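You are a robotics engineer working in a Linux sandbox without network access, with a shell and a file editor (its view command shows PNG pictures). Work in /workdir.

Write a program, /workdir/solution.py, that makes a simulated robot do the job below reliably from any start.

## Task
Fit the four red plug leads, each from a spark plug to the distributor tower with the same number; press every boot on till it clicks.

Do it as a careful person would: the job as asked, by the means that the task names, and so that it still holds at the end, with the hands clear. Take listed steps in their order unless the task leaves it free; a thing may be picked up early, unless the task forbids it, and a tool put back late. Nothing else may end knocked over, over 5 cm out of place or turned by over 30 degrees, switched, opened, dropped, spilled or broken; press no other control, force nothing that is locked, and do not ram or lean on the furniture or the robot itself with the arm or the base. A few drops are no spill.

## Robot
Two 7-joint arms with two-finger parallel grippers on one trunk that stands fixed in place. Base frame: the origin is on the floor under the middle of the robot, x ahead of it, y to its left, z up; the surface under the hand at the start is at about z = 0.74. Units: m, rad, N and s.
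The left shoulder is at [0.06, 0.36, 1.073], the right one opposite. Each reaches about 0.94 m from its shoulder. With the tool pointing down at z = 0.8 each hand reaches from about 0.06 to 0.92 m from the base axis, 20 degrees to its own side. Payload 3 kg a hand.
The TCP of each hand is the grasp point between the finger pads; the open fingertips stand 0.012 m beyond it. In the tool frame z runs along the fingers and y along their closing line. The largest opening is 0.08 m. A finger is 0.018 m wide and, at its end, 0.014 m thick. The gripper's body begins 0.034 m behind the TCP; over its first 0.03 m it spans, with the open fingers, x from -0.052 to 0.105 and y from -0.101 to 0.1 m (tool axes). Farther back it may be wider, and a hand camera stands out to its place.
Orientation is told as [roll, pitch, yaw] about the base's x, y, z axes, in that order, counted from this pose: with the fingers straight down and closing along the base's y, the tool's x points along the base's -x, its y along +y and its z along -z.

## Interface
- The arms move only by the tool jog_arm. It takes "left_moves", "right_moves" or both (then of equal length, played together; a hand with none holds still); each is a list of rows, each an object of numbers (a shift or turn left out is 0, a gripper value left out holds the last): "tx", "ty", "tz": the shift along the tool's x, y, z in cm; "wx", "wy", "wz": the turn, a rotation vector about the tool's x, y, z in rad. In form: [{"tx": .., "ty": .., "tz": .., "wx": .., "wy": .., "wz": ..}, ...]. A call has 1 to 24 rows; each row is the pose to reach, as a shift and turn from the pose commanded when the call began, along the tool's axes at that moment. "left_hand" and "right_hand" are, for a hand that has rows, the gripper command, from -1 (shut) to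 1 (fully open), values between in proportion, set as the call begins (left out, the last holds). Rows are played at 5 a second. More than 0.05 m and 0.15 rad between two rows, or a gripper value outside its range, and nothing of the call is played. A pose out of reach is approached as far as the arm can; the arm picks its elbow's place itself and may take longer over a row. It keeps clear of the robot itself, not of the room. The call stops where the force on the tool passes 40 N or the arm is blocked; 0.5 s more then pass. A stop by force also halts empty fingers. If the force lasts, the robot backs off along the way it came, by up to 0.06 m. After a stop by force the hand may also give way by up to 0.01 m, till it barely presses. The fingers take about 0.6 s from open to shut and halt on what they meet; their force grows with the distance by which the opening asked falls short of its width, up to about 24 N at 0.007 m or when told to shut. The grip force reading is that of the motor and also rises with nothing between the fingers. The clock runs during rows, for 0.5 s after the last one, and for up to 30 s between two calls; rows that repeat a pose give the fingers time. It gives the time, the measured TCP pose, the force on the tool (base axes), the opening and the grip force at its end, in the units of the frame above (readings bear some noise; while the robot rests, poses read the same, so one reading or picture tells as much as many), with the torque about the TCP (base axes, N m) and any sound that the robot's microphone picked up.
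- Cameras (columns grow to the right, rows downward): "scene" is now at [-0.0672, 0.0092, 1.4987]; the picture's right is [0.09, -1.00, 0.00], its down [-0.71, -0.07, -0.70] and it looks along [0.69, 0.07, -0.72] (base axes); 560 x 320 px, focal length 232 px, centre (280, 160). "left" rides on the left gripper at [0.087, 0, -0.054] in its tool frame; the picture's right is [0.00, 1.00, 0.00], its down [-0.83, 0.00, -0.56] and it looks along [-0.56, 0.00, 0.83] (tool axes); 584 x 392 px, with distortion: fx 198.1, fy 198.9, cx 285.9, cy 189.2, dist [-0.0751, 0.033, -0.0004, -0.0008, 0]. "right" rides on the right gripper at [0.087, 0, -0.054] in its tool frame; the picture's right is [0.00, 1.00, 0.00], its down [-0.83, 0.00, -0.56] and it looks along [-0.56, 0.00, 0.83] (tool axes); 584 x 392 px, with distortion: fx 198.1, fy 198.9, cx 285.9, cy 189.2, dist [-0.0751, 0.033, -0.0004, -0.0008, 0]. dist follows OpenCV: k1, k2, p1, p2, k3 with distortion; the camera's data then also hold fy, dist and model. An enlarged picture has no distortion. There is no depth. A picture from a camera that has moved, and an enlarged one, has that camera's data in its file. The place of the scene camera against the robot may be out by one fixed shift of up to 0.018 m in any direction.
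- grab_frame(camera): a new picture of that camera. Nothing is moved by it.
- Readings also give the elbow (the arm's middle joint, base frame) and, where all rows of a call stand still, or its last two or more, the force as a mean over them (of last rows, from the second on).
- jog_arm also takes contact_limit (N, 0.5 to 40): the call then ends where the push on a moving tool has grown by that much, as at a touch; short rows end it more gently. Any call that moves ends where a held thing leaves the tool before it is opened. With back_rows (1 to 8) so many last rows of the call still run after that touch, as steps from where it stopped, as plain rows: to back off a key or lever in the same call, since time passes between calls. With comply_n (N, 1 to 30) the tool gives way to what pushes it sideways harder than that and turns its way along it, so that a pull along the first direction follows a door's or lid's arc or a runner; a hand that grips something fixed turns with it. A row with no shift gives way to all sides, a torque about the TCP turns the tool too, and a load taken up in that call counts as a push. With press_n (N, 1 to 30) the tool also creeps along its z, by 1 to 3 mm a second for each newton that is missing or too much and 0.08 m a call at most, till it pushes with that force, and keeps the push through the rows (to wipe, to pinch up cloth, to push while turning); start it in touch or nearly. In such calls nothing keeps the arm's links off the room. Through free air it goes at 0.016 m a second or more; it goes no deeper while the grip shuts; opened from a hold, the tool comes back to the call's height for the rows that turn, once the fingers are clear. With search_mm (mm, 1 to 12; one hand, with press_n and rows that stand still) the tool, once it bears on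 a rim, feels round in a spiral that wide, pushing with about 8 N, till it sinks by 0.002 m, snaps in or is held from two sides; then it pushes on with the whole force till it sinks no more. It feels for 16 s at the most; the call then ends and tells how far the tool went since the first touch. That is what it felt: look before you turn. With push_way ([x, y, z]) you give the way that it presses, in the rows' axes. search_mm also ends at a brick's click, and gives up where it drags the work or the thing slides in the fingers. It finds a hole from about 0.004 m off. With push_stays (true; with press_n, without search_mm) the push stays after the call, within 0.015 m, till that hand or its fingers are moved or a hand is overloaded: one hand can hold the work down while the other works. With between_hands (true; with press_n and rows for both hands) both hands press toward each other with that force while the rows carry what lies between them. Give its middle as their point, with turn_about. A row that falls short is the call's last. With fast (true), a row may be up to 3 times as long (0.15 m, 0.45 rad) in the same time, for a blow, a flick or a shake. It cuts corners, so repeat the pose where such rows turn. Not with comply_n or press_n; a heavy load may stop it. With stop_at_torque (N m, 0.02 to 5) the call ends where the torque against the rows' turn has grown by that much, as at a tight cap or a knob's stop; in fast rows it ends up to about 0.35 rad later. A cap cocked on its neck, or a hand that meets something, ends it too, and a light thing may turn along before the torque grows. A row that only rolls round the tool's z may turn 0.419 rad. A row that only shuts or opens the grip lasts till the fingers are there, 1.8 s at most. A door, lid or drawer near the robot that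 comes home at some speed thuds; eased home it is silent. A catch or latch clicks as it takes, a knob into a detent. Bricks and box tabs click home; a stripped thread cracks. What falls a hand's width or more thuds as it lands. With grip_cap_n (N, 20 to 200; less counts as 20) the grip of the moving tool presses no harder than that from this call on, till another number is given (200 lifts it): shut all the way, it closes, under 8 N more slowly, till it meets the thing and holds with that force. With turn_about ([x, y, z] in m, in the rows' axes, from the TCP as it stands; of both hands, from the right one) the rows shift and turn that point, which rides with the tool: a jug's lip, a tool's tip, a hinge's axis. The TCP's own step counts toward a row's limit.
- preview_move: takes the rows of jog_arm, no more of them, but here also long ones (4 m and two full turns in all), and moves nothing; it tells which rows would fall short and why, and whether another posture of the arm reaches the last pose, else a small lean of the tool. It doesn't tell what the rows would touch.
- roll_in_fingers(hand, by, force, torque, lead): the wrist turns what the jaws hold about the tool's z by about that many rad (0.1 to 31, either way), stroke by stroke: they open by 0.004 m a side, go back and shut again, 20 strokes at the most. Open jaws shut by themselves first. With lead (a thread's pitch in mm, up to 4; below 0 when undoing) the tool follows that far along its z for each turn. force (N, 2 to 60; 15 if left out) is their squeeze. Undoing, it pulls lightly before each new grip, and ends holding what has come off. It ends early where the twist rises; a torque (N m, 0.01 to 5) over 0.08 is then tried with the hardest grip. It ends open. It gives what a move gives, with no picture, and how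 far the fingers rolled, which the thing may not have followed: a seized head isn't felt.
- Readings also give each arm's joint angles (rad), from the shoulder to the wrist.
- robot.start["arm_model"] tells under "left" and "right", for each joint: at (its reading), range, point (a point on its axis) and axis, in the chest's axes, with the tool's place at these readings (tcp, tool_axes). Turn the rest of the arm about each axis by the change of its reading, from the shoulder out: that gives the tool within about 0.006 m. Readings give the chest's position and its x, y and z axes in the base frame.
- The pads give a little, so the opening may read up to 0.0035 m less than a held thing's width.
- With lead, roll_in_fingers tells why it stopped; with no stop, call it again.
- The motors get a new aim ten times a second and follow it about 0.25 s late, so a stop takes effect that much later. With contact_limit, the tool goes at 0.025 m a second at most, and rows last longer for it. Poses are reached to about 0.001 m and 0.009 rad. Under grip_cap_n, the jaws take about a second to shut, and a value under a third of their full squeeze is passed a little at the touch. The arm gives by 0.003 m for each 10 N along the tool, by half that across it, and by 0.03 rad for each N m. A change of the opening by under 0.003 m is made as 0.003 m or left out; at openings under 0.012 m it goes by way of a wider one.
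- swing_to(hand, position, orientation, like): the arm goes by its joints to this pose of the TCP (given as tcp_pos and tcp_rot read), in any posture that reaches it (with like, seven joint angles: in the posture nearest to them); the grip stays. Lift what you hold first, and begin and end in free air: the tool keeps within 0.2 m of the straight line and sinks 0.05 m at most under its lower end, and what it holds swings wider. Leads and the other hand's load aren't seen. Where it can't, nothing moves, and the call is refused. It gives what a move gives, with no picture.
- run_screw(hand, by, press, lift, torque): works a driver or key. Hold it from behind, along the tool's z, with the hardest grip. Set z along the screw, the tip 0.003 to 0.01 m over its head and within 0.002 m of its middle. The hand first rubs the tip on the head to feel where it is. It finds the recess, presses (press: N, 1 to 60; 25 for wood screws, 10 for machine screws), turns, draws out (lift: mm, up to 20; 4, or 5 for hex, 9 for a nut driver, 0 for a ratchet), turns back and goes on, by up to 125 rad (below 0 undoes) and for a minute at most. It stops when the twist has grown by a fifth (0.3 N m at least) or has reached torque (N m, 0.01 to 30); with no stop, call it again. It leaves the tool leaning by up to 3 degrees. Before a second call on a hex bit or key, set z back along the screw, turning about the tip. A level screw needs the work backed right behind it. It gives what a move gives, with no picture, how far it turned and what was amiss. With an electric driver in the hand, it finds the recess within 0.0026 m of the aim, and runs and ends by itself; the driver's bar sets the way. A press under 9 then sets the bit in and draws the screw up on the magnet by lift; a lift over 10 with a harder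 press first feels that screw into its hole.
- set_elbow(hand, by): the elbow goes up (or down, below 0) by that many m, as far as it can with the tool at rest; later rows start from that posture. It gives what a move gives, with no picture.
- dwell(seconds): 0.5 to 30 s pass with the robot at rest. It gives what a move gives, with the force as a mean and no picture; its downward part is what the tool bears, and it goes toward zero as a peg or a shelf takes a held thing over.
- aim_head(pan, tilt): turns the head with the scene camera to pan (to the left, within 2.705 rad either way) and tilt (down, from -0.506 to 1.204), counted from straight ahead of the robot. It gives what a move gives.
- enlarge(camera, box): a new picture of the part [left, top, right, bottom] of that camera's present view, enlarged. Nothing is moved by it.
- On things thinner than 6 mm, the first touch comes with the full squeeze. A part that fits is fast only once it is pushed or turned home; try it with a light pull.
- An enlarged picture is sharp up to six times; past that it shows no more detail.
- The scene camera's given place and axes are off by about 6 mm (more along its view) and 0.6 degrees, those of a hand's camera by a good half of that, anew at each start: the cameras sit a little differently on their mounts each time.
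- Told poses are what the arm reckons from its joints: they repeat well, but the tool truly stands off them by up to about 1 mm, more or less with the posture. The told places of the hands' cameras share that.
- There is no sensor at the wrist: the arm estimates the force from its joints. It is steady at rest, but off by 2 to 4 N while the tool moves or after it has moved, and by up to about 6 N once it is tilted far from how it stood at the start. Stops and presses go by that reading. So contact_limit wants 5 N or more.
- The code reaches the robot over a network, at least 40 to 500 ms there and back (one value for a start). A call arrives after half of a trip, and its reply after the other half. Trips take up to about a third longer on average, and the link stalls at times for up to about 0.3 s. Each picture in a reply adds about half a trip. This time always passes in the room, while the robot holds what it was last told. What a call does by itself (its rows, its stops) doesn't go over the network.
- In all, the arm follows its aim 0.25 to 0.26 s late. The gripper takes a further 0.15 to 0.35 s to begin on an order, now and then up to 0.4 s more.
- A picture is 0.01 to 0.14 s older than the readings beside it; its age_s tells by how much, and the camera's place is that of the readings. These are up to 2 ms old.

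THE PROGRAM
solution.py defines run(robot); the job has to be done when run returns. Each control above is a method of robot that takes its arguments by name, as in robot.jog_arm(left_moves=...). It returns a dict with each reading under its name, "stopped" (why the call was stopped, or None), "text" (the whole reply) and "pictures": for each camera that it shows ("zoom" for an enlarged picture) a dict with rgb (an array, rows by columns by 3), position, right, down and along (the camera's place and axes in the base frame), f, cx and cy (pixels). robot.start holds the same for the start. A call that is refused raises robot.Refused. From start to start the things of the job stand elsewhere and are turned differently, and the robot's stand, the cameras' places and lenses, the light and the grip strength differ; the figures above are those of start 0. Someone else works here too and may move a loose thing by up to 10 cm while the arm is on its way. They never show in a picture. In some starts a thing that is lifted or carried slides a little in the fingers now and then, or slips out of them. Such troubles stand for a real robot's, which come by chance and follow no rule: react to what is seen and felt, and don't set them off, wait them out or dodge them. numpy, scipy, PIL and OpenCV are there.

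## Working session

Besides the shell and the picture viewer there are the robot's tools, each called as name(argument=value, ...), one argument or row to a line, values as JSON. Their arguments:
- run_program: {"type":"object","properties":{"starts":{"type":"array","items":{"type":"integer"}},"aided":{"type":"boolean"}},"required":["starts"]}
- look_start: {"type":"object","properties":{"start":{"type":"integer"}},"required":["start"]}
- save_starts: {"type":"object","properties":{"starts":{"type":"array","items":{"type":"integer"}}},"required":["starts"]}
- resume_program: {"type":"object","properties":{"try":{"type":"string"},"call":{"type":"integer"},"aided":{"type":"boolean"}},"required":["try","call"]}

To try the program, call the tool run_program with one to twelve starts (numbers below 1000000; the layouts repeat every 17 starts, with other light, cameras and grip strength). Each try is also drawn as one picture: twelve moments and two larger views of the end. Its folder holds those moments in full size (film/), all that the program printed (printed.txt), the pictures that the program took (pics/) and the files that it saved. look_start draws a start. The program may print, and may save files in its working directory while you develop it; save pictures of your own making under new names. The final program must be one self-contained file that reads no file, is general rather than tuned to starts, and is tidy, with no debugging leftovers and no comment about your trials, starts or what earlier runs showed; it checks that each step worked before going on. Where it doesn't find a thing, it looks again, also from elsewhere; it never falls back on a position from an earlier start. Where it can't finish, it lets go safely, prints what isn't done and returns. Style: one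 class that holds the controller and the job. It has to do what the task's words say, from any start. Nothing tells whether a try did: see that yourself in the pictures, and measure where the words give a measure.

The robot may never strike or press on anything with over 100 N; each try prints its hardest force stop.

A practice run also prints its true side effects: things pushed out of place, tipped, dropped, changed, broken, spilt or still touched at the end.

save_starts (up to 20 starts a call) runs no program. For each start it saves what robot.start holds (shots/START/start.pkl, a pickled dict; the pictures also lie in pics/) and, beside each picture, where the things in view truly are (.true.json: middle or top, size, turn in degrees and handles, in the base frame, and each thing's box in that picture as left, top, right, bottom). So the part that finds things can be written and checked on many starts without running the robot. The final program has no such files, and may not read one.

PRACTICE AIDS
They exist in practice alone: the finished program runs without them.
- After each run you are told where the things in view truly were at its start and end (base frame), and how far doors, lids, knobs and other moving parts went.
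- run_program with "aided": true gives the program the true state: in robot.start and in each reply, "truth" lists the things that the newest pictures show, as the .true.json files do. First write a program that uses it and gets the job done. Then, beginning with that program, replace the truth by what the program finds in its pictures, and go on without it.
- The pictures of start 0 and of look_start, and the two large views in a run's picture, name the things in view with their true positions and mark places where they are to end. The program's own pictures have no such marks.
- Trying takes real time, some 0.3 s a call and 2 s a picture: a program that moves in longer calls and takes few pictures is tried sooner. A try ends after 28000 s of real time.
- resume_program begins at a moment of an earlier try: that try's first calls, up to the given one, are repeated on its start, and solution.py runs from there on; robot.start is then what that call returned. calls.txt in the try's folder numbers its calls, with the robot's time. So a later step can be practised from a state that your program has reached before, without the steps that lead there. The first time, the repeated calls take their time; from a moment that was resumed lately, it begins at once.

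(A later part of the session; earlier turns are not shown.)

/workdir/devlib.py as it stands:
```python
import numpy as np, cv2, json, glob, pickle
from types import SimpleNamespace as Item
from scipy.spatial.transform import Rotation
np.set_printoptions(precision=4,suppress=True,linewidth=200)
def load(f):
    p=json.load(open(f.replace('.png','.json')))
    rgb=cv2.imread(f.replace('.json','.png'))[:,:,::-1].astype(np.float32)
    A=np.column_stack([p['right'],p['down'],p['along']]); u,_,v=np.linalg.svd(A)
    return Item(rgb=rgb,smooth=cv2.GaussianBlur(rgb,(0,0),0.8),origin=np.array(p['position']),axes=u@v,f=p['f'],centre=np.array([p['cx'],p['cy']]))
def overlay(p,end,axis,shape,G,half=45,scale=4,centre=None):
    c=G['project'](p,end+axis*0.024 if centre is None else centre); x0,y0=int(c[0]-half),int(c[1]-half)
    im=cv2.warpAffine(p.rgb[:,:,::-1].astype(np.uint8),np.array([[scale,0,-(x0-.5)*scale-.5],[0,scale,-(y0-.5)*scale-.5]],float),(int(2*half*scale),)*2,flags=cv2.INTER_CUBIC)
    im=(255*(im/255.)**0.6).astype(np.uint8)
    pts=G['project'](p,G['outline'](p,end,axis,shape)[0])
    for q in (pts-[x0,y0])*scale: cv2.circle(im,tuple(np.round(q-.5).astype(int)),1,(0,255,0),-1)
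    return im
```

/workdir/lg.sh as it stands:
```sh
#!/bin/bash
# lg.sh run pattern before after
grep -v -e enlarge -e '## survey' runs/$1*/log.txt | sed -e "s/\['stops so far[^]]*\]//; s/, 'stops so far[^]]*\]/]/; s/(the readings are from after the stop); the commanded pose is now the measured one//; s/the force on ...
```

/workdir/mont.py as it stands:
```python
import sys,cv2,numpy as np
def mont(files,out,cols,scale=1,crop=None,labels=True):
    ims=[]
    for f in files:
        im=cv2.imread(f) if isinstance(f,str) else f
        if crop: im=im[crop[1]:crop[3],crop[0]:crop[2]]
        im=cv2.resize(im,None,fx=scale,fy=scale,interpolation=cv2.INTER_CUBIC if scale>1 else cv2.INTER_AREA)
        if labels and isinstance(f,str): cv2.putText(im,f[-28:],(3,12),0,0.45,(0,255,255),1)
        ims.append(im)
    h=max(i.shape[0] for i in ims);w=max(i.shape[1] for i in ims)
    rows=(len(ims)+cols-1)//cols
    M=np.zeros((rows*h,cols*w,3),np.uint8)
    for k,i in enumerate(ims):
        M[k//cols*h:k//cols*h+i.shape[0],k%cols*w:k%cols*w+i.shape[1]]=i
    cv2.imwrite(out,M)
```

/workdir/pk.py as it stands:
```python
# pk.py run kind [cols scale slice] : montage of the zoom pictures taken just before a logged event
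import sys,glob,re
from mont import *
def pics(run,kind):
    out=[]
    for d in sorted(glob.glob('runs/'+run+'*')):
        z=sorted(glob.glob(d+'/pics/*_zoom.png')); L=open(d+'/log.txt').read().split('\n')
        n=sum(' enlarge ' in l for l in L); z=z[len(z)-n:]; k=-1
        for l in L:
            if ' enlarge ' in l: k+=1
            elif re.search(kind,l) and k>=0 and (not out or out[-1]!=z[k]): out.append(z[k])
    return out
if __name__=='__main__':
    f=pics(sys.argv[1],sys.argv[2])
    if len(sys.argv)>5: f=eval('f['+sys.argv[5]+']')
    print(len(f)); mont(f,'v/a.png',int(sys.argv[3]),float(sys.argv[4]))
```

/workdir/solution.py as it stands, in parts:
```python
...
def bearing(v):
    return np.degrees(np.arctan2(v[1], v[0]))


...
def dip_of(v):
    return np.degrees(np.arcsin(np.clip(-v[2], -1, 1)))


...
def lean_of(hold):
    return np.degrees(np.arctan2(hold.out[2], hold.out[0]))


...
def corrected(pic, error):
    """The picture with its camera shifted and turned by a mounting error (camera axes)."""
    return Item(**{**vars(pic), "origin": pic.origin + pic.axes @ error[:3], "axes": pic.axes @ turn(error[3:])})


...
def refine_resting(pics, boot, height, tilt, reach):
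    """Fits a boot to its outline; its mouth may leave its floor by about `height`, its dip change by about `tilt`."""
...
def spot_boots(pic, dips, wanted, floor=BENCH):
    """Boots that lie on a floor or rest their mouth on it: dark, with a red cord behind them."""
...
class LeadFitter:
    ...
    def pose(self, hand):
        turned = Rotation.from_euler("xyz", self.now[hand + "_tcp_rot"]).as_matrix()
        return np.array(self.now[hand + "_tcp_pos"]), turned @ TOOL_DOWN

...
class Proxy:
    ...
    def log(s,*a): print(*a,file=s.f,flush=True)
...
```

View /workdir/v/a.png

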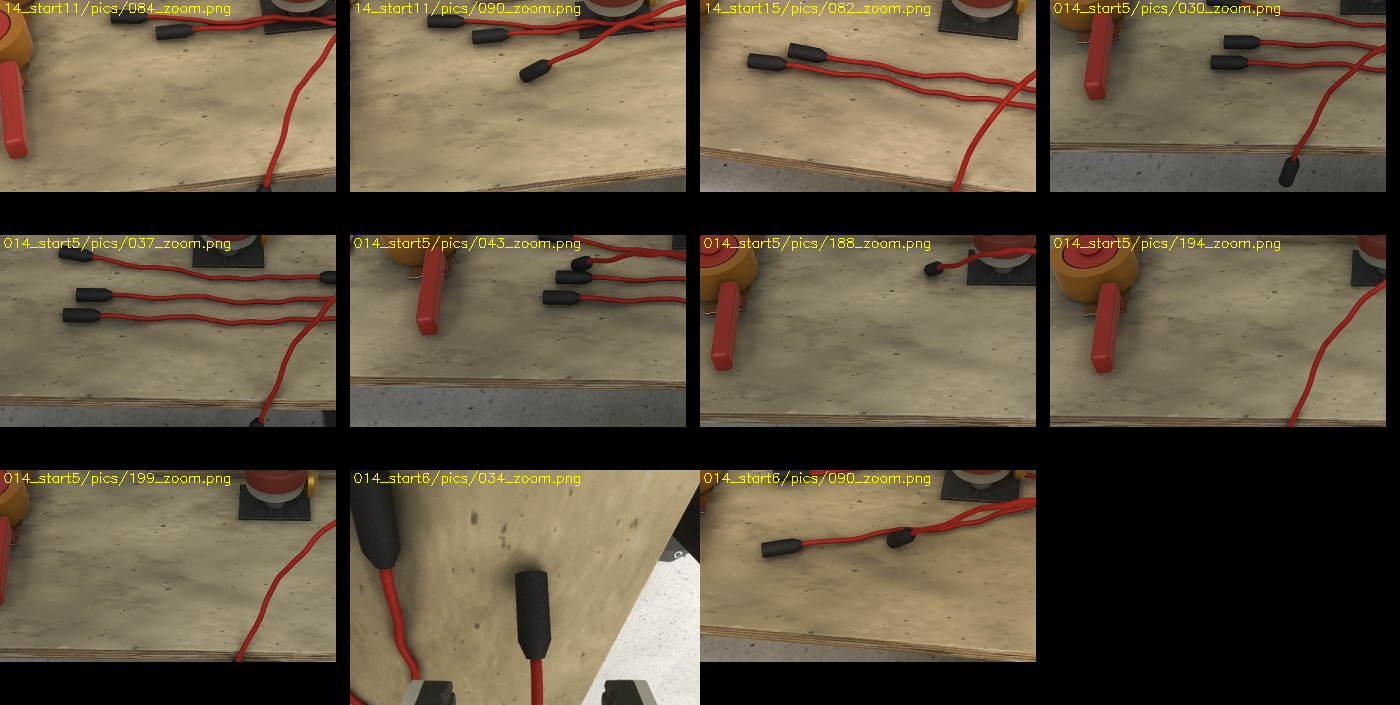

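```bash
cd /workdir && for d in runs/014*; do echo $d; grep -E "calibrate|choose_landing|find_slanted" $d/log.txt | awk '/calibrate/{print substr($0,1,70)} /choose_landing/{s=$0; sub(/cpu.*/,"",s); sub(/.*->/,"",s); n=0} /find_slanted/{n++; if(n==1||/!!/){t=$0; sub(/floor.*/,"",t); sub(/.*find_slanted/,"",t); print s, n, substr(t,1,80)}}'; done; python3 - <<'EOF'
import pickle
S=pickle.load(open('/workdir/shots/0/start.pkl','rb'))
for h in ('left','right'):
    m=S['arm_model'][h]
    print(h,m)
EOF
```

```text
runs/014_start11
  ## calibrate [] -> True [ 0.7116 -0.1208  0.8335] -0.00 {'scene': ar
 [ 0.5116 -0.3608  0.74  ]   1  [] -> {mouth=[ 0.5651 -0.2957  0.7475] out=[ 0.405  -0.7742 -0.4864] 
 [0.5716 0.0592 0.74  ]   1  RuntimeError('the free boot of the lead does not stand as it should')
 [0.5716 0.0192 0.74  ]   1  RuntimeError('the free boot of the lead does not stand as it should')
 [0.5716 0.0992 0.74  ]   1  [] -> {mouth=[0.5664 0.1011 0.7466] out=[ 0.1262  0.7049 -0.698 ] 
 [ 0.5716 -0.3008  0.74  ]   1  [] -> {mouth=[ 0.5907 -0.2856  0.7455] out=[ 0.2118 -0.6328 -0.7448] 
 [0.5716 0.0592 0.74  ]   1  [] -> {mouth=[0.5496 0.0555 0.7454] out=[ 0.0757  0.6203 -0.7807] 
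 [0.5716 0.0592 0.74  ]   1  [] -> {mouth=[0.5631 0.0548 0.746 ] out=[ 0.1631  0.6539 -0.7388] 
 [ 0.5716 -0.3008  0.74  ]   1  [] -> {mouth=[ 0.5854 -0.2941  0.7451] out=[ 0.1711 -0.5761 -0.7993] 
runs/014_start15
  ## calibrate [] -> True [0.6616 0.0306 0.8335] -0.05 {'scene': array
 [ 0.4614 -0.1692  0.74  ]   1  [] -> {mouth=[ 0.4603 -0.1646  0.7459] out=[ 0.1284 -0.6707 -0.7305] 
 [0.4917 0.1508 0.74  ]   1  RuntimeError('the free boot of the lead does not stand as it should')
 [0.4618 0.2108 0.74  ]   1  [] -> {mouth=[0.4592 0.2212 0.7469] out=[ 0.1338  0.7677 -0.6267] 
 [ 0.4814 -0.1892  0.74  ]   1  [] -> {mouth=[ 0.4767 -0.1702  0.745 ] out=[ 0.1612 -0.5609 -0.812 ] 
 [0.4917 0.1708 0.74  ]   1  [] -> {mouth=[0.4872 0.1671 0.7465] out=[ 0.1159  0.715  -0.6894] 
 [0.5218 0.2108 0.74  ]   1  [] -> {mouth=[0.52   0.2106 0.7463] out=[ 0.1305  0.6785 -0.7229] 
runs/014_start5
  ## calibrate [] -> True [ 0.7113 -0.0198  0.8335] -0.07 {'scene': ar
 [0.5116 0.1804 0.74  ]   1  RuntimeError('the free boot of the lead does not stand as it should')
 [0.5414 0.0604 0.74  ]   1  RuntimeError('the free boot of the lead does not stand as it should')
 [0.5116 0.2204 0.74  ]   1  RuntimeError('the free boot of the lead does not stand as it should')
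 [0.5114 0.0804 0.74  ]   1  [] -> {mouth=[0.4892 0.0836 0.7462] out=[ 0.1924  0.6819 -0.7057] 
 [0.5215 0.1604 0.74  ]   1  [] -> {mouth=[0.5201 0.159  0.7464] out=[ 0.123   0.6893 -0.7139] 
 [ 0.5711 -0.1997  0.74  ]   1  [] -> {mouth=[ 0.6193 -0.184   0.7467] out=[ 0.2707 -0.6524 -0.7079] 
 [0.5715 0.1603 0.74  ]   1  RuntimeError('the free boot of the lead does not stand as it should')
 [0.5716 0.2003 0.74  ]   1  RuntimeError('the free boot of the lead does not stand as it should')
 [0.5715 0.1203 0.74  ]   1  RuntimeError('the free boot of the lead does not stand as it should')
 [0.5415 0.1604 0.74  ]   1  [] -> {mouth=[0.625  0.1278 0.7468] out=[ 0.5036  0.5338 -0.6793] 
 [ 0.5711 -0.1997  0.74  ]   1  [] -> {mouth=[ 0.576  -0.1899  0.7446] out=[ 0.1562 -0.5233 -0.8377] 
runs/014_start6
  ## calibrate [] -> True [0.6613 0.0793 0.8335] 0.01 {'scene': array(
 [ 0.4913 -0.1007  0.74  ]   1  [] -> {mouth=[ 0.4802 -0.1028  0.7458] out=[ 0.1793 -0.679  -0.7119] 
 [ 0.4913 -0.1007  0.74  ]   2  RuntimeError('the free boot of the lead does not stand as it should')
 [ 0.4913 -0.1407  0.74  ]   1  [] -> {mouth=[ 0.4868 -0.1418  0.7463] out=[ 0.1067 -0.6995 -0.7066] 
 [0.4913 0.1993 0.74  ]   1  RuntimeError('the free boot of the lead does not stand as it should')
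 [0.5113 0.1593 0.74  ]   1  [] -> {mouth=[0.4576 0.1675 0.7461] out=[-0.0734  0.7067 -0.7037] 
 [ 0.5213 -0.1007  0.74  ]   1  [] -> {mouth=[ 0.5027 -0.1099  0.7462] out=[ 0.1524 -0.7014 -0.6963] 
 [0.5213 0.2593 0.74  ]   1  [] -> {mouth=[0.5295 0.2573 0.7445] out=[ 0.1518  0.557  -0.8165] 
 [ 0.5213 -0.1007  0.74  ]   1  [] -> {mouth=[ 0.5215 -0.0759  0.7451] out=[ 0.2065 -0.5758 -0.7911] 
 [0.5213 0.2593 0.74  ]   1  [] -> {mouth=[0.5314 0.262  0.746 ] out=[ 0.1786  0.6708 -0.7199] 
left {'at': [0.06737, -0.06685, 0.10786, 1.97519, 0.0075, 1.2329, 0.17296], 'range': [[-2.86234, 2.86234], [-1.72788, 1.72788], [-2.86234, 2.86234], [0.10472, 3.03687], [-2.86234, 2.86234], [-0.57596, 3.12414], [-3.64774, 2.07694]], 'point': [[0.06, 0.36, 0.0], [0.06, 0.36, 0.0], [0.0389, 0.3614, 0.3153], [0.12, 0.347, 0.3208], [0.5037, 0.2796, 0.2713], [0.5037, 0.2796, 0.2713], [0.5904, 0.2645, 0.1643]], 'axis': [[0.0, 0.0, -1.0], [0.0673, 0.9977, 0.0], [0.0667, -0.0045, -0.9978], [0.1741, 0.9847, 0.0072], [-0.9295, 0.1619, 0.3315], [0.1717, 0.9852, 0.0002], [0.0, -0.0002, 1.0]], 'slides': [False, False, False, False, False, False, False], 'tcp': [0.5904, 0.2645, 0.0643], 'tool_axes': [[-1.0, -0.0003, 0.0], [-0.0003, 1.0, 0.0002], [0.0, 0.0002, -1.0]]}
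right {'at': [0.27332, -0.11414, 0.10559, 2.03645, 0.01292, 1.21841, 0.37437], 'range': [[-2.86234, 2.86234], [-1.72788, 1.72788], [-2.86234, 2.86234], [0.10472, 3.03687], [-2.86234, 2.86234], [-0.57596, 3.12414], [-3.64774, 2.07694]], 'point': [[0.06, -0.36, 0.0], [0.06, -0.36, 0.0], [0.0253, -0.3697, 0.3139], [0.1015, -0.3393, 0.3233], [0.4631, -0.1963, 0.2683], [0.4631, -0.1963, 0.2683], [0.545, -0.1642, 0.1613]], 'axis': [[0.0, 0.0, 1.0], [-0.2699, 0.9629, 0.0], [-0.1097, -0.0308, 0.9935], [-0.3693, 0.9292, -0.012], [0.8738, 0.3428, -0.3449], [-0.3652, 0.9309, 0.0001], [0.0003, 0.0002, -1.0]], 'slides': [False, False, False, False, False, False, False], 'tcp': [0.5451, -0.1641, 0.0613], 'tool_axes': [[-1.0, 0.0005, -0.0003], [0.0005, 1.0, 0.0002], [0.0003, 0.0002, -1.0]]}
```

```bash
cd /workdir && python3 pk.py 014_start5 'choose_landing' 4 0.6
```

```text
11
```

View /workdir/v/a.png

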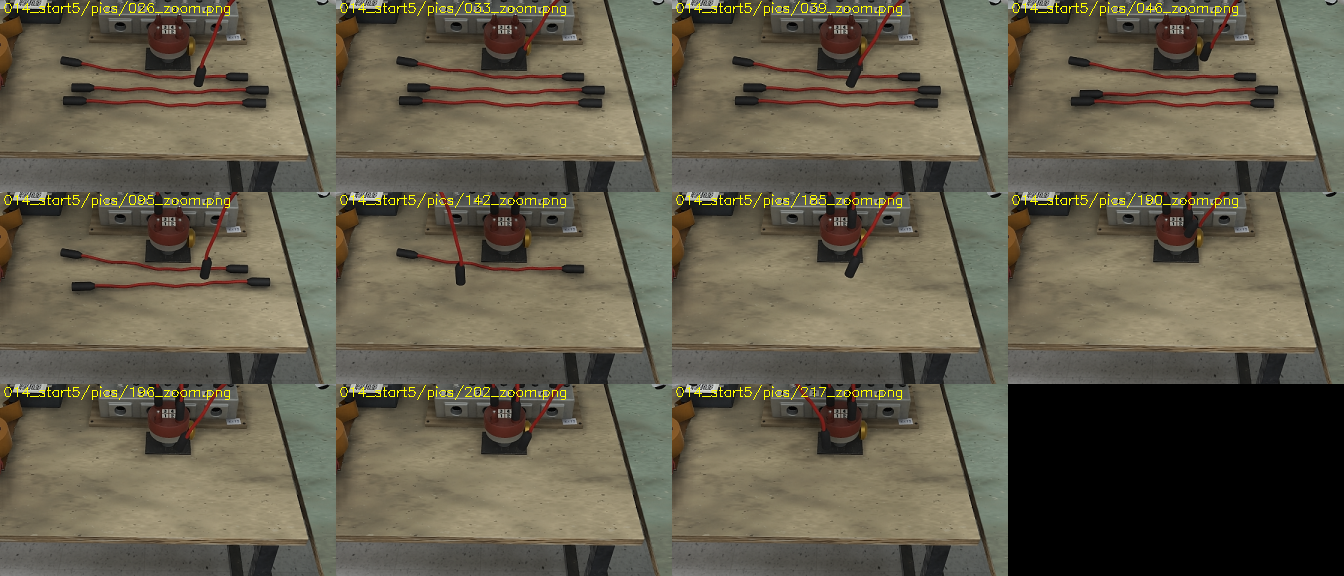

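```bash
cd /workdir && ./lg.sh 014_start6 '!! fit_lead' 32 22 200 | cut -c1-215
```

```text
135 L 231.4 4 [0.7612, 0.1268, 0.8683] [0.007, -0.967, -1.403] F [1.8, -2.4, 4.7] w 0.0181 q [-0.8, 1.5, 1.2, 1.6, -0.6, 0.6, -1.2]  
136 L 233.2 6 [0.7615, 0.1248, 0.8619] [0.009, -0.937, -1.405] F [-0.7, -7.7, 28.3] w 0.0181 q [-0.7, 1.5, 1.2, 1.6, -0.6, 0.6, -1.2]  
137 L 234.1 1 [0.7615, 0.1247, 0.8616] [0.009, -0.934, -1.405] F [-1.3, -7.7, 31.1] w 0.0181 q [-0.7, 1.5, 1.2, 1.6, -0.6, 0.6, -1.2]  
138 L 234.9 1 [0.7615, 0.1249, 0.8618] [0.005, -0.936, -1.403] F [3.3, -7.1, 9.5] w 0.0181 q [-0.7, 1.5, 1.2, 1.6, -0.6, 0.6, -1.2]  
  ## push_home [left] -> False  cpu 0.0
139 L 236.4 4 [0.7616, 0.129, 0.8831] [0.0, -0.963, -1.4] F [2.5, -1.3, -2.0] w 0.0181 q [-0.8, 1.5, 1.3, 1.6, -0.5, 0.6, -1.2]  
  ## measure_hold [left] -> True {mouth=[0.0133 0.     0.0208] out=[ 0.8162 -0.0037  0.5778] share=0.9796} lean 35.3 cpu 0.4
141 L 237.8 1 [0.7621, 0.1245, 0.8799] [0.003, -0.955, -1.402] F [2.4, -0.8, -1.6] w 0.0181 q [-0.7, 1.4, 1.3, 1.6, -0.5, 0.6, -1.2]  
142 L 239.3 4 [0.7619, 0.1249, 0.8675] [0.004, -0.955, -1.394] F [-0.5, 0.8, 3.2] w 0.018 q [-0.7, 1.5, 1.2, 1.6, -0.6, 0.5, -1.2]  
143 L 241.1 6 [0.7619, 0.1249, 0.8611] [0.007, -0.93, -1.4] F [-3.2, -0.8, 23.0] w 0.018 q [-0.7, 1.5, 1.2, 1.6, -0.6, 0.6, -1.2]  
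144 L 242.0 1 [0.762, 0.1247, 0.8607] [0.007, -0.927, -1.4] F [-3.6, -1.1, 26.8] w 0.018 q [-0.7, 1.4, 1.2, 1.6, -0.6, 0.6, -1.2]  
145 L 242.8 1 [0.7619, 0.1243, 0.8601] [0.007, -0.921, -1.4] F [-4.0, -1.0, 31.4] w 0.018 q [-0.7, 1.4, 1.2, 1.6, -0.6, 0.6, -1.2]  
146 L 243.7 1 [0.7619, 0.1244, 0.8604] [0.003, -0.923, -1.4] F [1.9, -2.1, 7.0] w 0.018 q [-0.7, 1.4, 1.2, 1.6, -0.6, 0.6, -1.2]  
  ## push_home [left] -> False  cpu 0.0
147 L 245.1 4 [0.7617, 0.1256, 0.8827] [0.004, -0.955, -1.394] F [3.4, -1.0, -1.3] w 0.018 q [-0.8, 1.4, 1.2, 1.6, -0.5, 0.6, -1.2]  
  ## measure_hold [left] -> True {mouth=[ 0.0125 -0.0003  0.02  ] out=[ 0.8267 -0.0118  0.5625] share=1.0000} lean 34.2 cpu 0.3
149 L 246.5 1 [0.7607, 0.1264, 0.8793] [-0.016, -0.972, -1.388] F [1.6, -2.0, -0.7] w 0.018 q [-0.8, 1.5, 1.3, 1.6, -0.5, 0.6, -1.2]  
150 L 247.9 4 [0.7605, 0.1263, 0.8667] [0.016, -0.979, -1.403] F [3.5, -2.1, 4.7] w 0.018 q [-0.8, 1.5, 1.3, 1.6, -0.6, 0.5, -1.2]  
151 L 249.8 6 [0.7615, 0.1246, 0.8616] [0.019, -0.936, -1.402] F [1.5, -6.0, 29.1] w 0.018 q [-0.7, 1.4, 1.2, 1.6, -0.5, 0.5, -1.2]  
152 L 250.7 1 [0.7616, 0.1246, 0.8613] [0.019, -0.932, -1.401] F [1.0, -6.2, 31.9] w 0.018 q [-0.7, 1.4, 1.2, 1.6, -0.5, 0.5, -1.2]  
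153 L 251.5 1 [0.7615, 0.1249, 0.8619] [0.014, -0.939, -1.4] F [6.2, -7.4, 10.2] w 0.018 q [-0.7, 1.4, 1.2, 1.6, -0.5, 0.5, -1.2]  
  ## push_home [left] -> False  cpu 0.0
154 L 253.0 4 [0.7592, 0.128, 0.8825] [0.007, -0.976, -1.398] F [1.5, -2.3, -1.0] w 0.018 q [-0.8, 1.4, 1.3, 1.7, -0.5, 0.5, -1.2]  
  ## measure_hold [left] -> True {mouth=[0.0125 0.0001 0.0196] out=[ 0.8338 -0.0116  0.552 ] share=1.0000} lean 33.5 cpu 0.2
156 L 254.2 1 [0.7633, 0.1267, 0.8783] [0.009, -0.986, -1.408] F [1.1, -1.8, 0.2] w 0.018 q [-0.8, 1.5, 1.3, 1.6, -0.5, 0.6, -1.2]  
157 L 255.7 4 [0.7634, 0.1267, 0.8675] [-0.009, -0.986, -1.386] F [-2.4, -2.4, 7.4] w 0.018 q [-0.7, 1.5, 1.2, 1.6, -0.5, 0.6, -1.2]  
158 L 257.6 6 [0.7625, 0.1241, 0.8615] [0.0, -0.934, -1.396] F [-8.0, -6.6, 34.3] w 0.018 q [-0.7, 1.4, 1.2, 1.6, -0.5, 0.6, -1.2]  
159 L 258.4 1 [0.7621, 0.1247, 0.8628] [-0.002, -0.948, -1.396] F [-5.0, -4.3, 10.3] w 0.018 q [-0.7, 1.5, 1.2, 1.6, -0.5, 0.6, -1.2]  
  ## push_home [left] -> False  cpu 0.0
160 L 259.9 4 [0.7639, 0.1286, 0.8839] [-0.007, -0.984, -1.387] F [1.2, -0.7, -2.4] w 0.018 q [-0.8, 1.4, 1.3, 1.6, -0.5, 0.6, -1.2]  
  ## press_on [left 1 100] -> False  cpu 1.8
161 L 261.3 4 [0.7517, 0.1853, 0.9141] [-0.003, -0.984, -1.396] F [2.6, -2.1, -0.2] w 0.018 q [-0.9, 1.4, 1.3, 1.7, -0.5, 0.6, -1.2]  
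  !! fit_lead RuntimeError('a boot did not go on')
== advance (1, 7) at call 161
162 L 266.4 22 [0.5133, 0.2618, 0.7855] [0.002, 0.231, -1.398] F [1.7, 1.3, -0.1] w 0.0179 q [-0.7, 0.6, 0.9, 2.3, -1.1, 0.8, -0.3]  
162 R 266.4 22 [0.5141, -0.0806, 0.8142] [0.004, -0.026, 1.396] F [0.9, -3.0, 1.3] w 0.0177 q [-0.1, 0.5, 0.6, 2.3, -0.5, 0.5, -0.5]  
163 L 267.8 2 [0.5134, 0.2622, 0.7855] [0.0, 0.231, -1.398] F [1.4, 1.1, -0.6] w 0.0299 q [-0.7, 0.6, 0.9, 2.3, -1.1, 0.8, -0.3]  
164 L 269.1 3 [0.5144, 0.2532, 0.8242] [0.002, 0.229, -1.398] F [1.7, -0.3, -1.4] w 0.0299 q [-0.8, 0.6, 1.0, 2.4, -1.0, 0.8, -0.4]  
  ## lay_down [left] -> None  cpu 0.0
== advance (1, 7) at call 164
165 L 271.3 8 [0.6017, 0.3995, 0.9839] [-0.005, -0.087, -1.394] F [2.0, 1.0, -1.0] w 0.0299 q [-1.5, 0.6, 1.5, 2.2, -0.6, 1.0, -1.1]  
166 R 274.8 14 [0.5025, -0.168, 1.0591] [-0.003, -0.288, 1.393] F [1.3, -1.9, -0.4] w 0.0177 q [-0.4, -0.3, 0.7, 2.4, 0.6, 0.9, -1.4]  
  ## choose_landing [1] -> [0.5213 0.2593 0.74  ]  cpu 0.0
168 R 278.3 12 [0.4971, 0.1178, 1.0415] [0.0, -0.285, 1.398] F [1.7, -0.8, -0.1] w 0.0177 q [-0.1, 0.3, 0.9, 1.9, -0.2, 0.8, -0.5]  
169 R 282.4 17 [0.4671, -0.0546, 0.8903] [0.002, -0.285, 1.398] F [1.1, -0.8, 0.5] w 0.0177 q [-0.4, 0.3, 1.0, 2.5, -0.1, 0.3, -0.8]  
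  ## find_slanted [] -> {mouth=[0.5295 0.2573 0.7445] out=[ 0.1518  0.557  -0.8165] floor=0.7400 share=1.0000}  cpu 0.2
171 L 284.6 6 [0.5278, 0.2467, 0.8279] [0.007, -0.084, -1.749] F [1.3, 1.0, -1.0] w 0.0599 q [-1.0, 0.7, 1.1, 2.4, -1.0, 0.6, -0.9]  
  ## find_slanted [] -> {mouth=[0.5275 0.2566 0.7467] out=[ 0.1458  0.5588 -0.8164] floor=0.7400 share=0.9798}  cpu 0.5
173 L 286.6 3 [0.5267, 0.2515, 0.7956] [-0.007, -0.169, -1.822] F [0.7, -0.5, 0.4] w 0.0419 q [-1.0, 0.8, 1.0, 2.4, -1.0, 0.6, -1.0]  
174 L 288.7 7 [0.5256, 0.2483, 0.7708] [0.005, -0.174, -1.824] F [1.6, -0.5, 0.3] w 0.0419 q [-0.9, 0.8, 0.9, 2.3, -1.1, 0.6, -1.0]  
175 L 290.1 2 [0.5256, 0.2483, 0.7709] [0.005, -0.174, -1.824] F [1.6, -0.4, 0.5] w 0.0179 q [-0.9, 0.8, 0.9, 2.3, -1.1, 0.6, -1.0]  
  ## take_far_boot [right] -> None  cpu 1.1
== advance (1, 7) at call 175
  ## choose_azimuth [left 1] -> 100  cpu 0.1
  ## choose_azimuth [right 7] -> -115  cpu 0.1
```

```bash
cd /workdir && cat > t_sl2.py <<'EOF'
import sys,pickle,glob
from devlib import *
import solution as S
from mont import mont
G=vars(S)
d='runs/014_start6'
st=pickle.load(open(d+'/state012.pkl','rb'))
z=sorted(glob.glob(d+'/pics/*_zoom.png')); i=[k for k,f in enumerate(z) if '034_' in f][0]
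hand=S.corrected(load(z[i]),st['errors']['right']); scene=S.corrected(load(z[i-1]),st['errors']['scene'])
spot=np.array([0.4802,-0.1028,0.7458]); ims=[]
for floor in (0.74,0.747):
  for pic in (hand,scene):
    for g in S.spot_boots(pic,[25,40,55,70],lambda p:np.linalg.norm(p-spot,axis=1)<0.065,floor):
        b=S.refine_resting([hand,scene],g,0.0015,12,0.004)
        print(floor,pic is hand,g.mouth,S.dip_of(g.out),'->',b.mouth,S.dip_of(b.out),S.bearing(b.out),b.share)
        ims+=[overlay(hand,b.mouth,-b.out,S.BOOT,G,110,1.5),overlay(scene,b.mouth,-b.out,S.BOOT,G,55,3)]
mont(ims,'v/a.png',4)
EOF
python3 t_sl2.py
```

```text
Traceback (most recent call last):
  File "/workdir/t_sl2.py", line 7, in <module>
    st=pickle.load(open(d+'/state012.pkl','rb'))
                   ~~~~^^^^^^^^^^^^^^^^^^^^^^^^
FileNotFoundError: [Errno 2] No such file or directory: 'runs/014_start6/state012.pkl'
```

View /workdir/v/a.png

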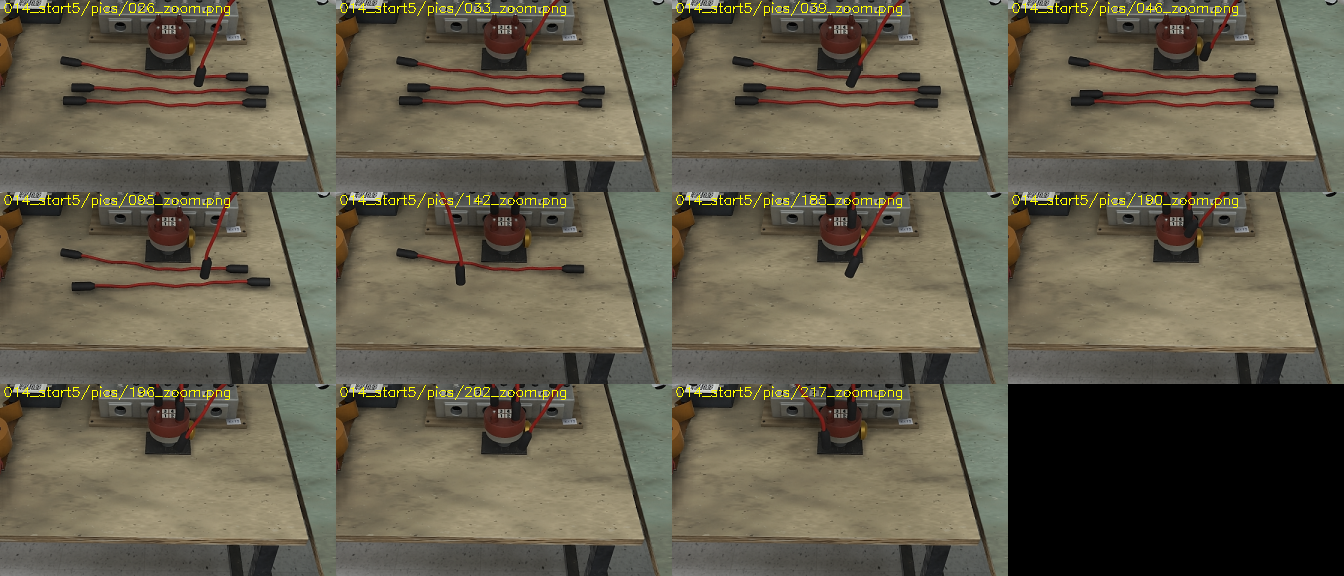

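```bash
cd /workdir && sed -i "s#d+'/state012.pkl'#sorted(glob.glob(d+'/state*'))[0]#" t_sl2.py && python3 t_sl2.py && cp v/a.png v/b.png; grep -h measure_hold runs/014*/log.txt | sed 's/  ## measure_hold//; s/cpu.*//' | awk '{print}' | cut -c1-130
```

```text
0.74 False [ 0.4785 -0.1052  0.7466] 39.99999999999999 -> [ 0.4769 -0.104   0.7488] 44.638853231766156 -76.74796742367148 0.6313131313131313
0.747 False [ 0.4731 -0.1045  0.7536] 39.99999999999999 -> [ 0.4769 -0.104   0.7488] 44.55966147804113 -76.80632040859464 0.6313131313131313
 [left] -> True {mouth=[ 0.0119 -0.0009  0.022 ] out=[ 0.7263 -0.0019  0.6874] share=0.9796} lean 43.4 
 [right] -> True {mouth=[0.0101 0.001  0.0222] out=[0.7298 0.031  0.683 ] share=1.0000} lean 43.1 
 [left] -> True {mouth=[ 0.0111 -0.0006  0.0235] out=[0.7186 0.0022 0.6954] share=1.0000} lean 44.1 
 [left] -> True {mouth=[ 0.0113 -0.001   0.023 ] out=[ 0.729  -0.0113  0.6844] share=1.0000} lean 43.2 
 [right] -> True {mouth=[0.0119 0.0004 0.0224] out=[ 0.7245 -0.0026  0.6893] share=0.8571} lean 43.6 
 [left] -> True {mouth=[ 0.0118 -0.0006  0.0242] out=[ 0.7283 -0.0107  0.6851] share=1.0000} lean 43.2 
 [right] -> True {mouth=[0.012  0.0001 0.0235] out=[ 0.7262 -0.0043  0.6875] share=0.8980} lean 43.4 
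 [left] -> True {mouth=[ 0.0102 -0.0006  0.0261] out=[0.7058 0.0064 0.7084] share=0.8571} lean 45.1 
 [right] -> True {mouth=[0.0118 0.0003 0.0232] out=[ 0.7274 -0.0048  0.6862] share=0.9592} lean 43.3 
 [right] -> True {mouth=[0.015  0.0004 0.0171] out=[0.8551 0.0229 0.518 ] share=0.9592} lean 31.2 
 [left] -> True {mouth=[ 0.01   -0.0009  0.0242] out=[ 0.7194 -0.012   0.6945] share=0.7959} lean 44.0 
 [right] -> True {mouth=[ 0.0106 -0.0001  0.0245] out=[0.7229 0.013  0.6908] share=1.0000} lean 43.7 
 [right] -> True {mouth=[0.0098 0.0001 0.0247] out=[0.7068 0.0141 0.7072] share=1.0000} lean 45.0 
 [left] -> True {mouth=[0.0123 0.0004 0.0201] out=[ 0.7333 -0.0051  0.6799] share=0.8776} lean 42.8 
 [right] -> True {mouth=[0.0124 0.0013 0.0237] out=[ 0.7125 -0.0034  0.7017] share=0.8571} lean 44.6 
 [left] -> True {mouth=[0.0115 0.0003 0.0199] out=[0.7221 0.0005 0.6918] share=1.0000} lean 43.8 
 [left] -> True {mouth=[0.0111 0.0006 0.0233] out=[ 0.7646 -0.0004  0.6445] share=1.0000} lean 40.1 
 [right] -> True {mouth=[0.0106 0.0002 0.0245] out=[ 0.7532 -0.0066  0.6578] share=0.7959} lean 41.1 
 [left] -> True {mouth=[0.0103 0.001  0.0236] out=[0.7667 0.0004 0.642 ] share=1.0000} lean 39.9 
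 [right] -> True {mouth=[0.0149 0.0007 0.0192] out=[ 0.8094 -0.0004  0.5873] share=1.0000} lean 36.0 
 [left] -> True {mouth=[0.0097 0.0004 0.0222] out=[0.7795 0.0042 0.6264] share=0.8980} lean 38.8 
 [right] -> True {mouth=[ 0.0156 -0.0001  0.0184] out=[ 0.8201 -0.0012  0.5722] share=0.9796} lean 34.9 
 [right] -> True {mouth=[0.0111 0.0007 0.0231] out=[ 0.7154 -0.0046  0.6987] share=1.0000} lean 44.3 
 [left] -> True {mouth=[ 0.0108 -0.      0.0233] out=[ 0.7343 -0.0011  0.6788] share=0.8776} lean 42.8 
 [right] -> True {mouth=[0.0107 0.0004 0.0237] out=[ 0.7015 -0.0051  0.7127] share=0.9184} lean 45.5 
 [left] -> True {mouth=[ 0.0088 -0.0006  0.0216] out=[ 0.732  -0.0192  0.681 ] share=0.9184} lean 42.9 
 [right] -> True {mouth=[0.0128 0.0004 0.0228] out=[0.7273 0.0009 0.6864] share=0.8980} lean 43.3 
 [left] -> True {mouth=[ 0.0085 -0.0007  0.022 ] out=[ 0.7311 -0.0193  0.682 ] share=1.0000} lean 43.0 
 [left] -> True {mouth=[ 0.01   -0.0007  0.0243] out=[0.7151 0.0052 0.699 ] share=1.0000} lean 44.3 
 [right] -> True {mouth=[0.0123 0.0004 0.0226] out=[0.7139 0.0048 0.7002] share=0.8571} lean 44.4 
 [left] -> True {mouth=[ 0.01   -0.0006  0.0248] out=[0.7184 0.0057 0.6956] share=1.0000} lean 44.1 
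 [right] -> True {mouth=[0.0103 0.0002 0.0239] out=[ 0.713  -0.0019  0.7011] share=0.8980} lean 44.5 
 [left] -> True {mouth=[ 0.0114 -0.0003  0.0228] out=[ 0.7113 -0.0049  0.7029] share=0.9184} lean 44.7 
 [right] -> True {mouth=[0.0099 0.0002 0.0245] out=[ 0.7095 -0.002   0.7047] share=1.0000} lean 44.8 
 [right] -> True {mouth=[ 0.0105 -0.0008  0.0242] out=[ 0.7183 -0.0249  0.6953] share=1.0000} lean 44.1 
 [left] -> True {mouth=[ 0.0101 -0.0001  0.0248] out=[ 0.7086 -0.0005  0.7056] share=0.8367} lean 44.9 
 [right] -> True {mouth=[ 0.0094 -0.0008  0.0249] out=[ 0.706  -0.0271  0.7077] share=0.9796} lean 45.1 
 [left] -> True {mouth=[ 0.0127 -0.0001  0.0226] out=[ 0.7344 -0.0024  0.6787] share=0.8980} lean 42.7 
 [right] -> True {mouth=[0.0108 0.0013 0.0253] out=[ 0.6801 -0.0045  0.7331] share=1.0000} lean 47.1 
 [left] -> True {mouth=[ 0.0125 -0.0004  0.0222] out=[ 0.7526 -0.0007  0.6585] share=1.0000} lean 41.2 
 [left] -> True {mouth=[ 0.0138 -0.0005  0.0241] out=[ 0.7597 -0.0021  0.6503] share=1.0000} lean 40.6 
 [right] -> True {mouth=[0.0127 0.0017 0.0222] out=[ 0.7825 -0.0027  0.6227] share=1.0000} lean 38.5 
 [left] -> True {mouth=[ 0.0136 -0.0001  0.0241] out=[ 0.7625 -0.002   0.6469] share=1.0000} lean 40.3 
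 [right] -> True {mouth=[0.0106 0.0015 0.0241] out=[0.724  0.0244 0.6894] share=0.9388} lean 43.6 
 [left] -> True {mouth=[0.0139 0.0007 0.0199] out=[0.8096 0.001  0.587 ] share=0.9796} lean 35.9 
 [left] -> True {mouth=[ 0.0137 -0.0001  0.0201] out=[ 0.8215 -0.0042  0.5701] share=1.0000} lean 34.8 
 [left] -> True {mouth=[0.0133 0.     0.0208] out=[ 0.8162 -0.0037  0.5778] share=0.9796} lean 35.3 
 [left] -> True {mouth=[ 0.0125 -0.0003  0.02  ] out=[ 0.8267 -0.0118  0.5625] share=1.0000} lean 34.2 
 [left] -> True {mouth=[0.0125 0.0001 0.0196] out=[ 0.8338 -0.0116  0.552 ] share=1.0000} lean 33.5 
 [right] -> True {mouth=[0.0143 0.0015 0.0206] out=[0.8495 0.0014 0.5276] share=1.0000} lean 31.8 
 [left] -> True {mouth=[ 0.0106 -0.0015  0.0253] out=[ 0.6951 -0.002   0.7189] share=0.8776} lean 46.0 
 [right] -> True {mouth=[0.0148 0.0009 0.0203] out=[ 0.8597 -0.004   0.5108] share=1.0000} lean 30.7 
 [right] -> True {mouth=[0.0116 0.0003 0.0215] out=[ 0.8356 -0.0026  0.5494] share=1.0000} lean 33.3 
 [left] -> True {mouth=[0.0117 0.0002 0.0226] out=[ 0.7702 -0.001   0.6378] share=0.8980} lean 39.6 
 [right] -> True {mouth=[ 0.0117 -0.      0.0212] out=[ 0.8443 -0.0038  0.5359] share=1.0000} lean 32.4 
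```

View /workdir/v/b.png

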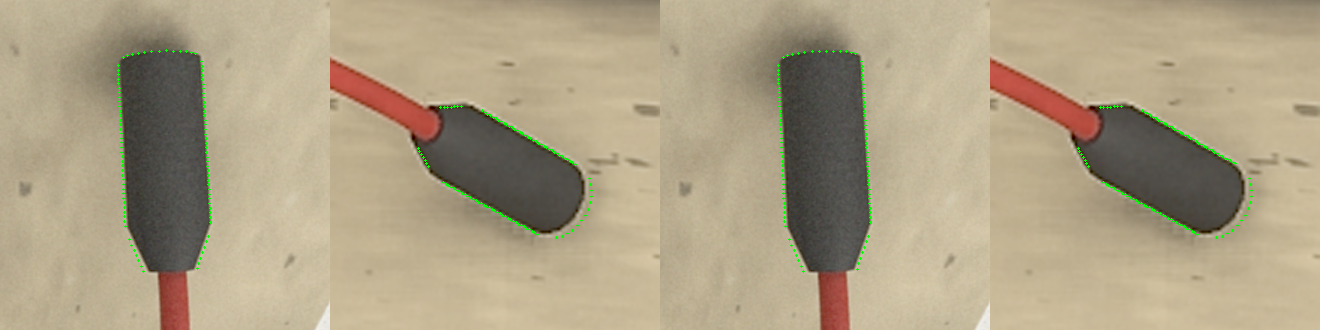

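```bash
cd /workdir && cat > t_hold.py <<'EOF'
import sys,re,glob,pickle
from devlib import *
import solution as S
from mont import mont
G=vars(S)
def holds(run):
    out=[]
    for d in sorted(glob.glob('runs/'+run+'*')):
        z=sorted(glob.glob(d+'/pics/*_zoom.png')); L=open(d+'/log.txt').read().split('\n')
        n=sum(' enlarge ' in l for l in L); z=z[len(z)-n:]; k=-1; pose={}
        st=pickle.load(open(sorted(glob.glob(d+'/state*'))[0],'rb'))
        for l in L:
            if ' enlarge ' in l: k+=1
            m=re.match(r'\d+ ([LR]) \S+ \d+ (\[.*?\]) (\[.*?\])',l)
            if m: pose[m[1]]=np.array(eval(m[2])),Rotation.from_euler('xyz',eval(m[3])).as_matrix()@S.TOOL_DOWN
            m=re.search(r'measure_hold \[(\w+)\].*mouth=\[(.*?)\] out=\[(.*?)\]',l)
            if m:
                h=m[1]; pic=S.corrected(load(z[k]),st['errors'][h]); p,A=pose[h[0].upper()]
                pic.origin,pic.axes=(pic.origin-p)@A,A.T@pic.axes
                out.append(Item(file=z[k],pic=pic,hand=h,hold=Item(mouth=np.array(m[2].split(),float),out=np.array(m[3].split(),float))))
    return out
if __name__=='__main__':
    H=holds(sys.argv[1]); ims=[]
    for i in eval(sys.argv[2]):
        h=H[i]; im=overlay(h.pic,h.hold.mouth,-h.hold.out,S.HELD_BOOT,G,150,1.1,centre=np.array([0.002,0,0.008]))
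        cv2.putText(im,f'{i} {h.hand} {S.lean_of(h.hold):.1f}',(3,14),0,0.5,(0,255,255),1); ims.append(im)
    mont(ims,'v/a.png',4)
EOF
python3 t_hold.py 014 '[8,9,11,12,41,44,49,51]'
```

```text
(no output)
```

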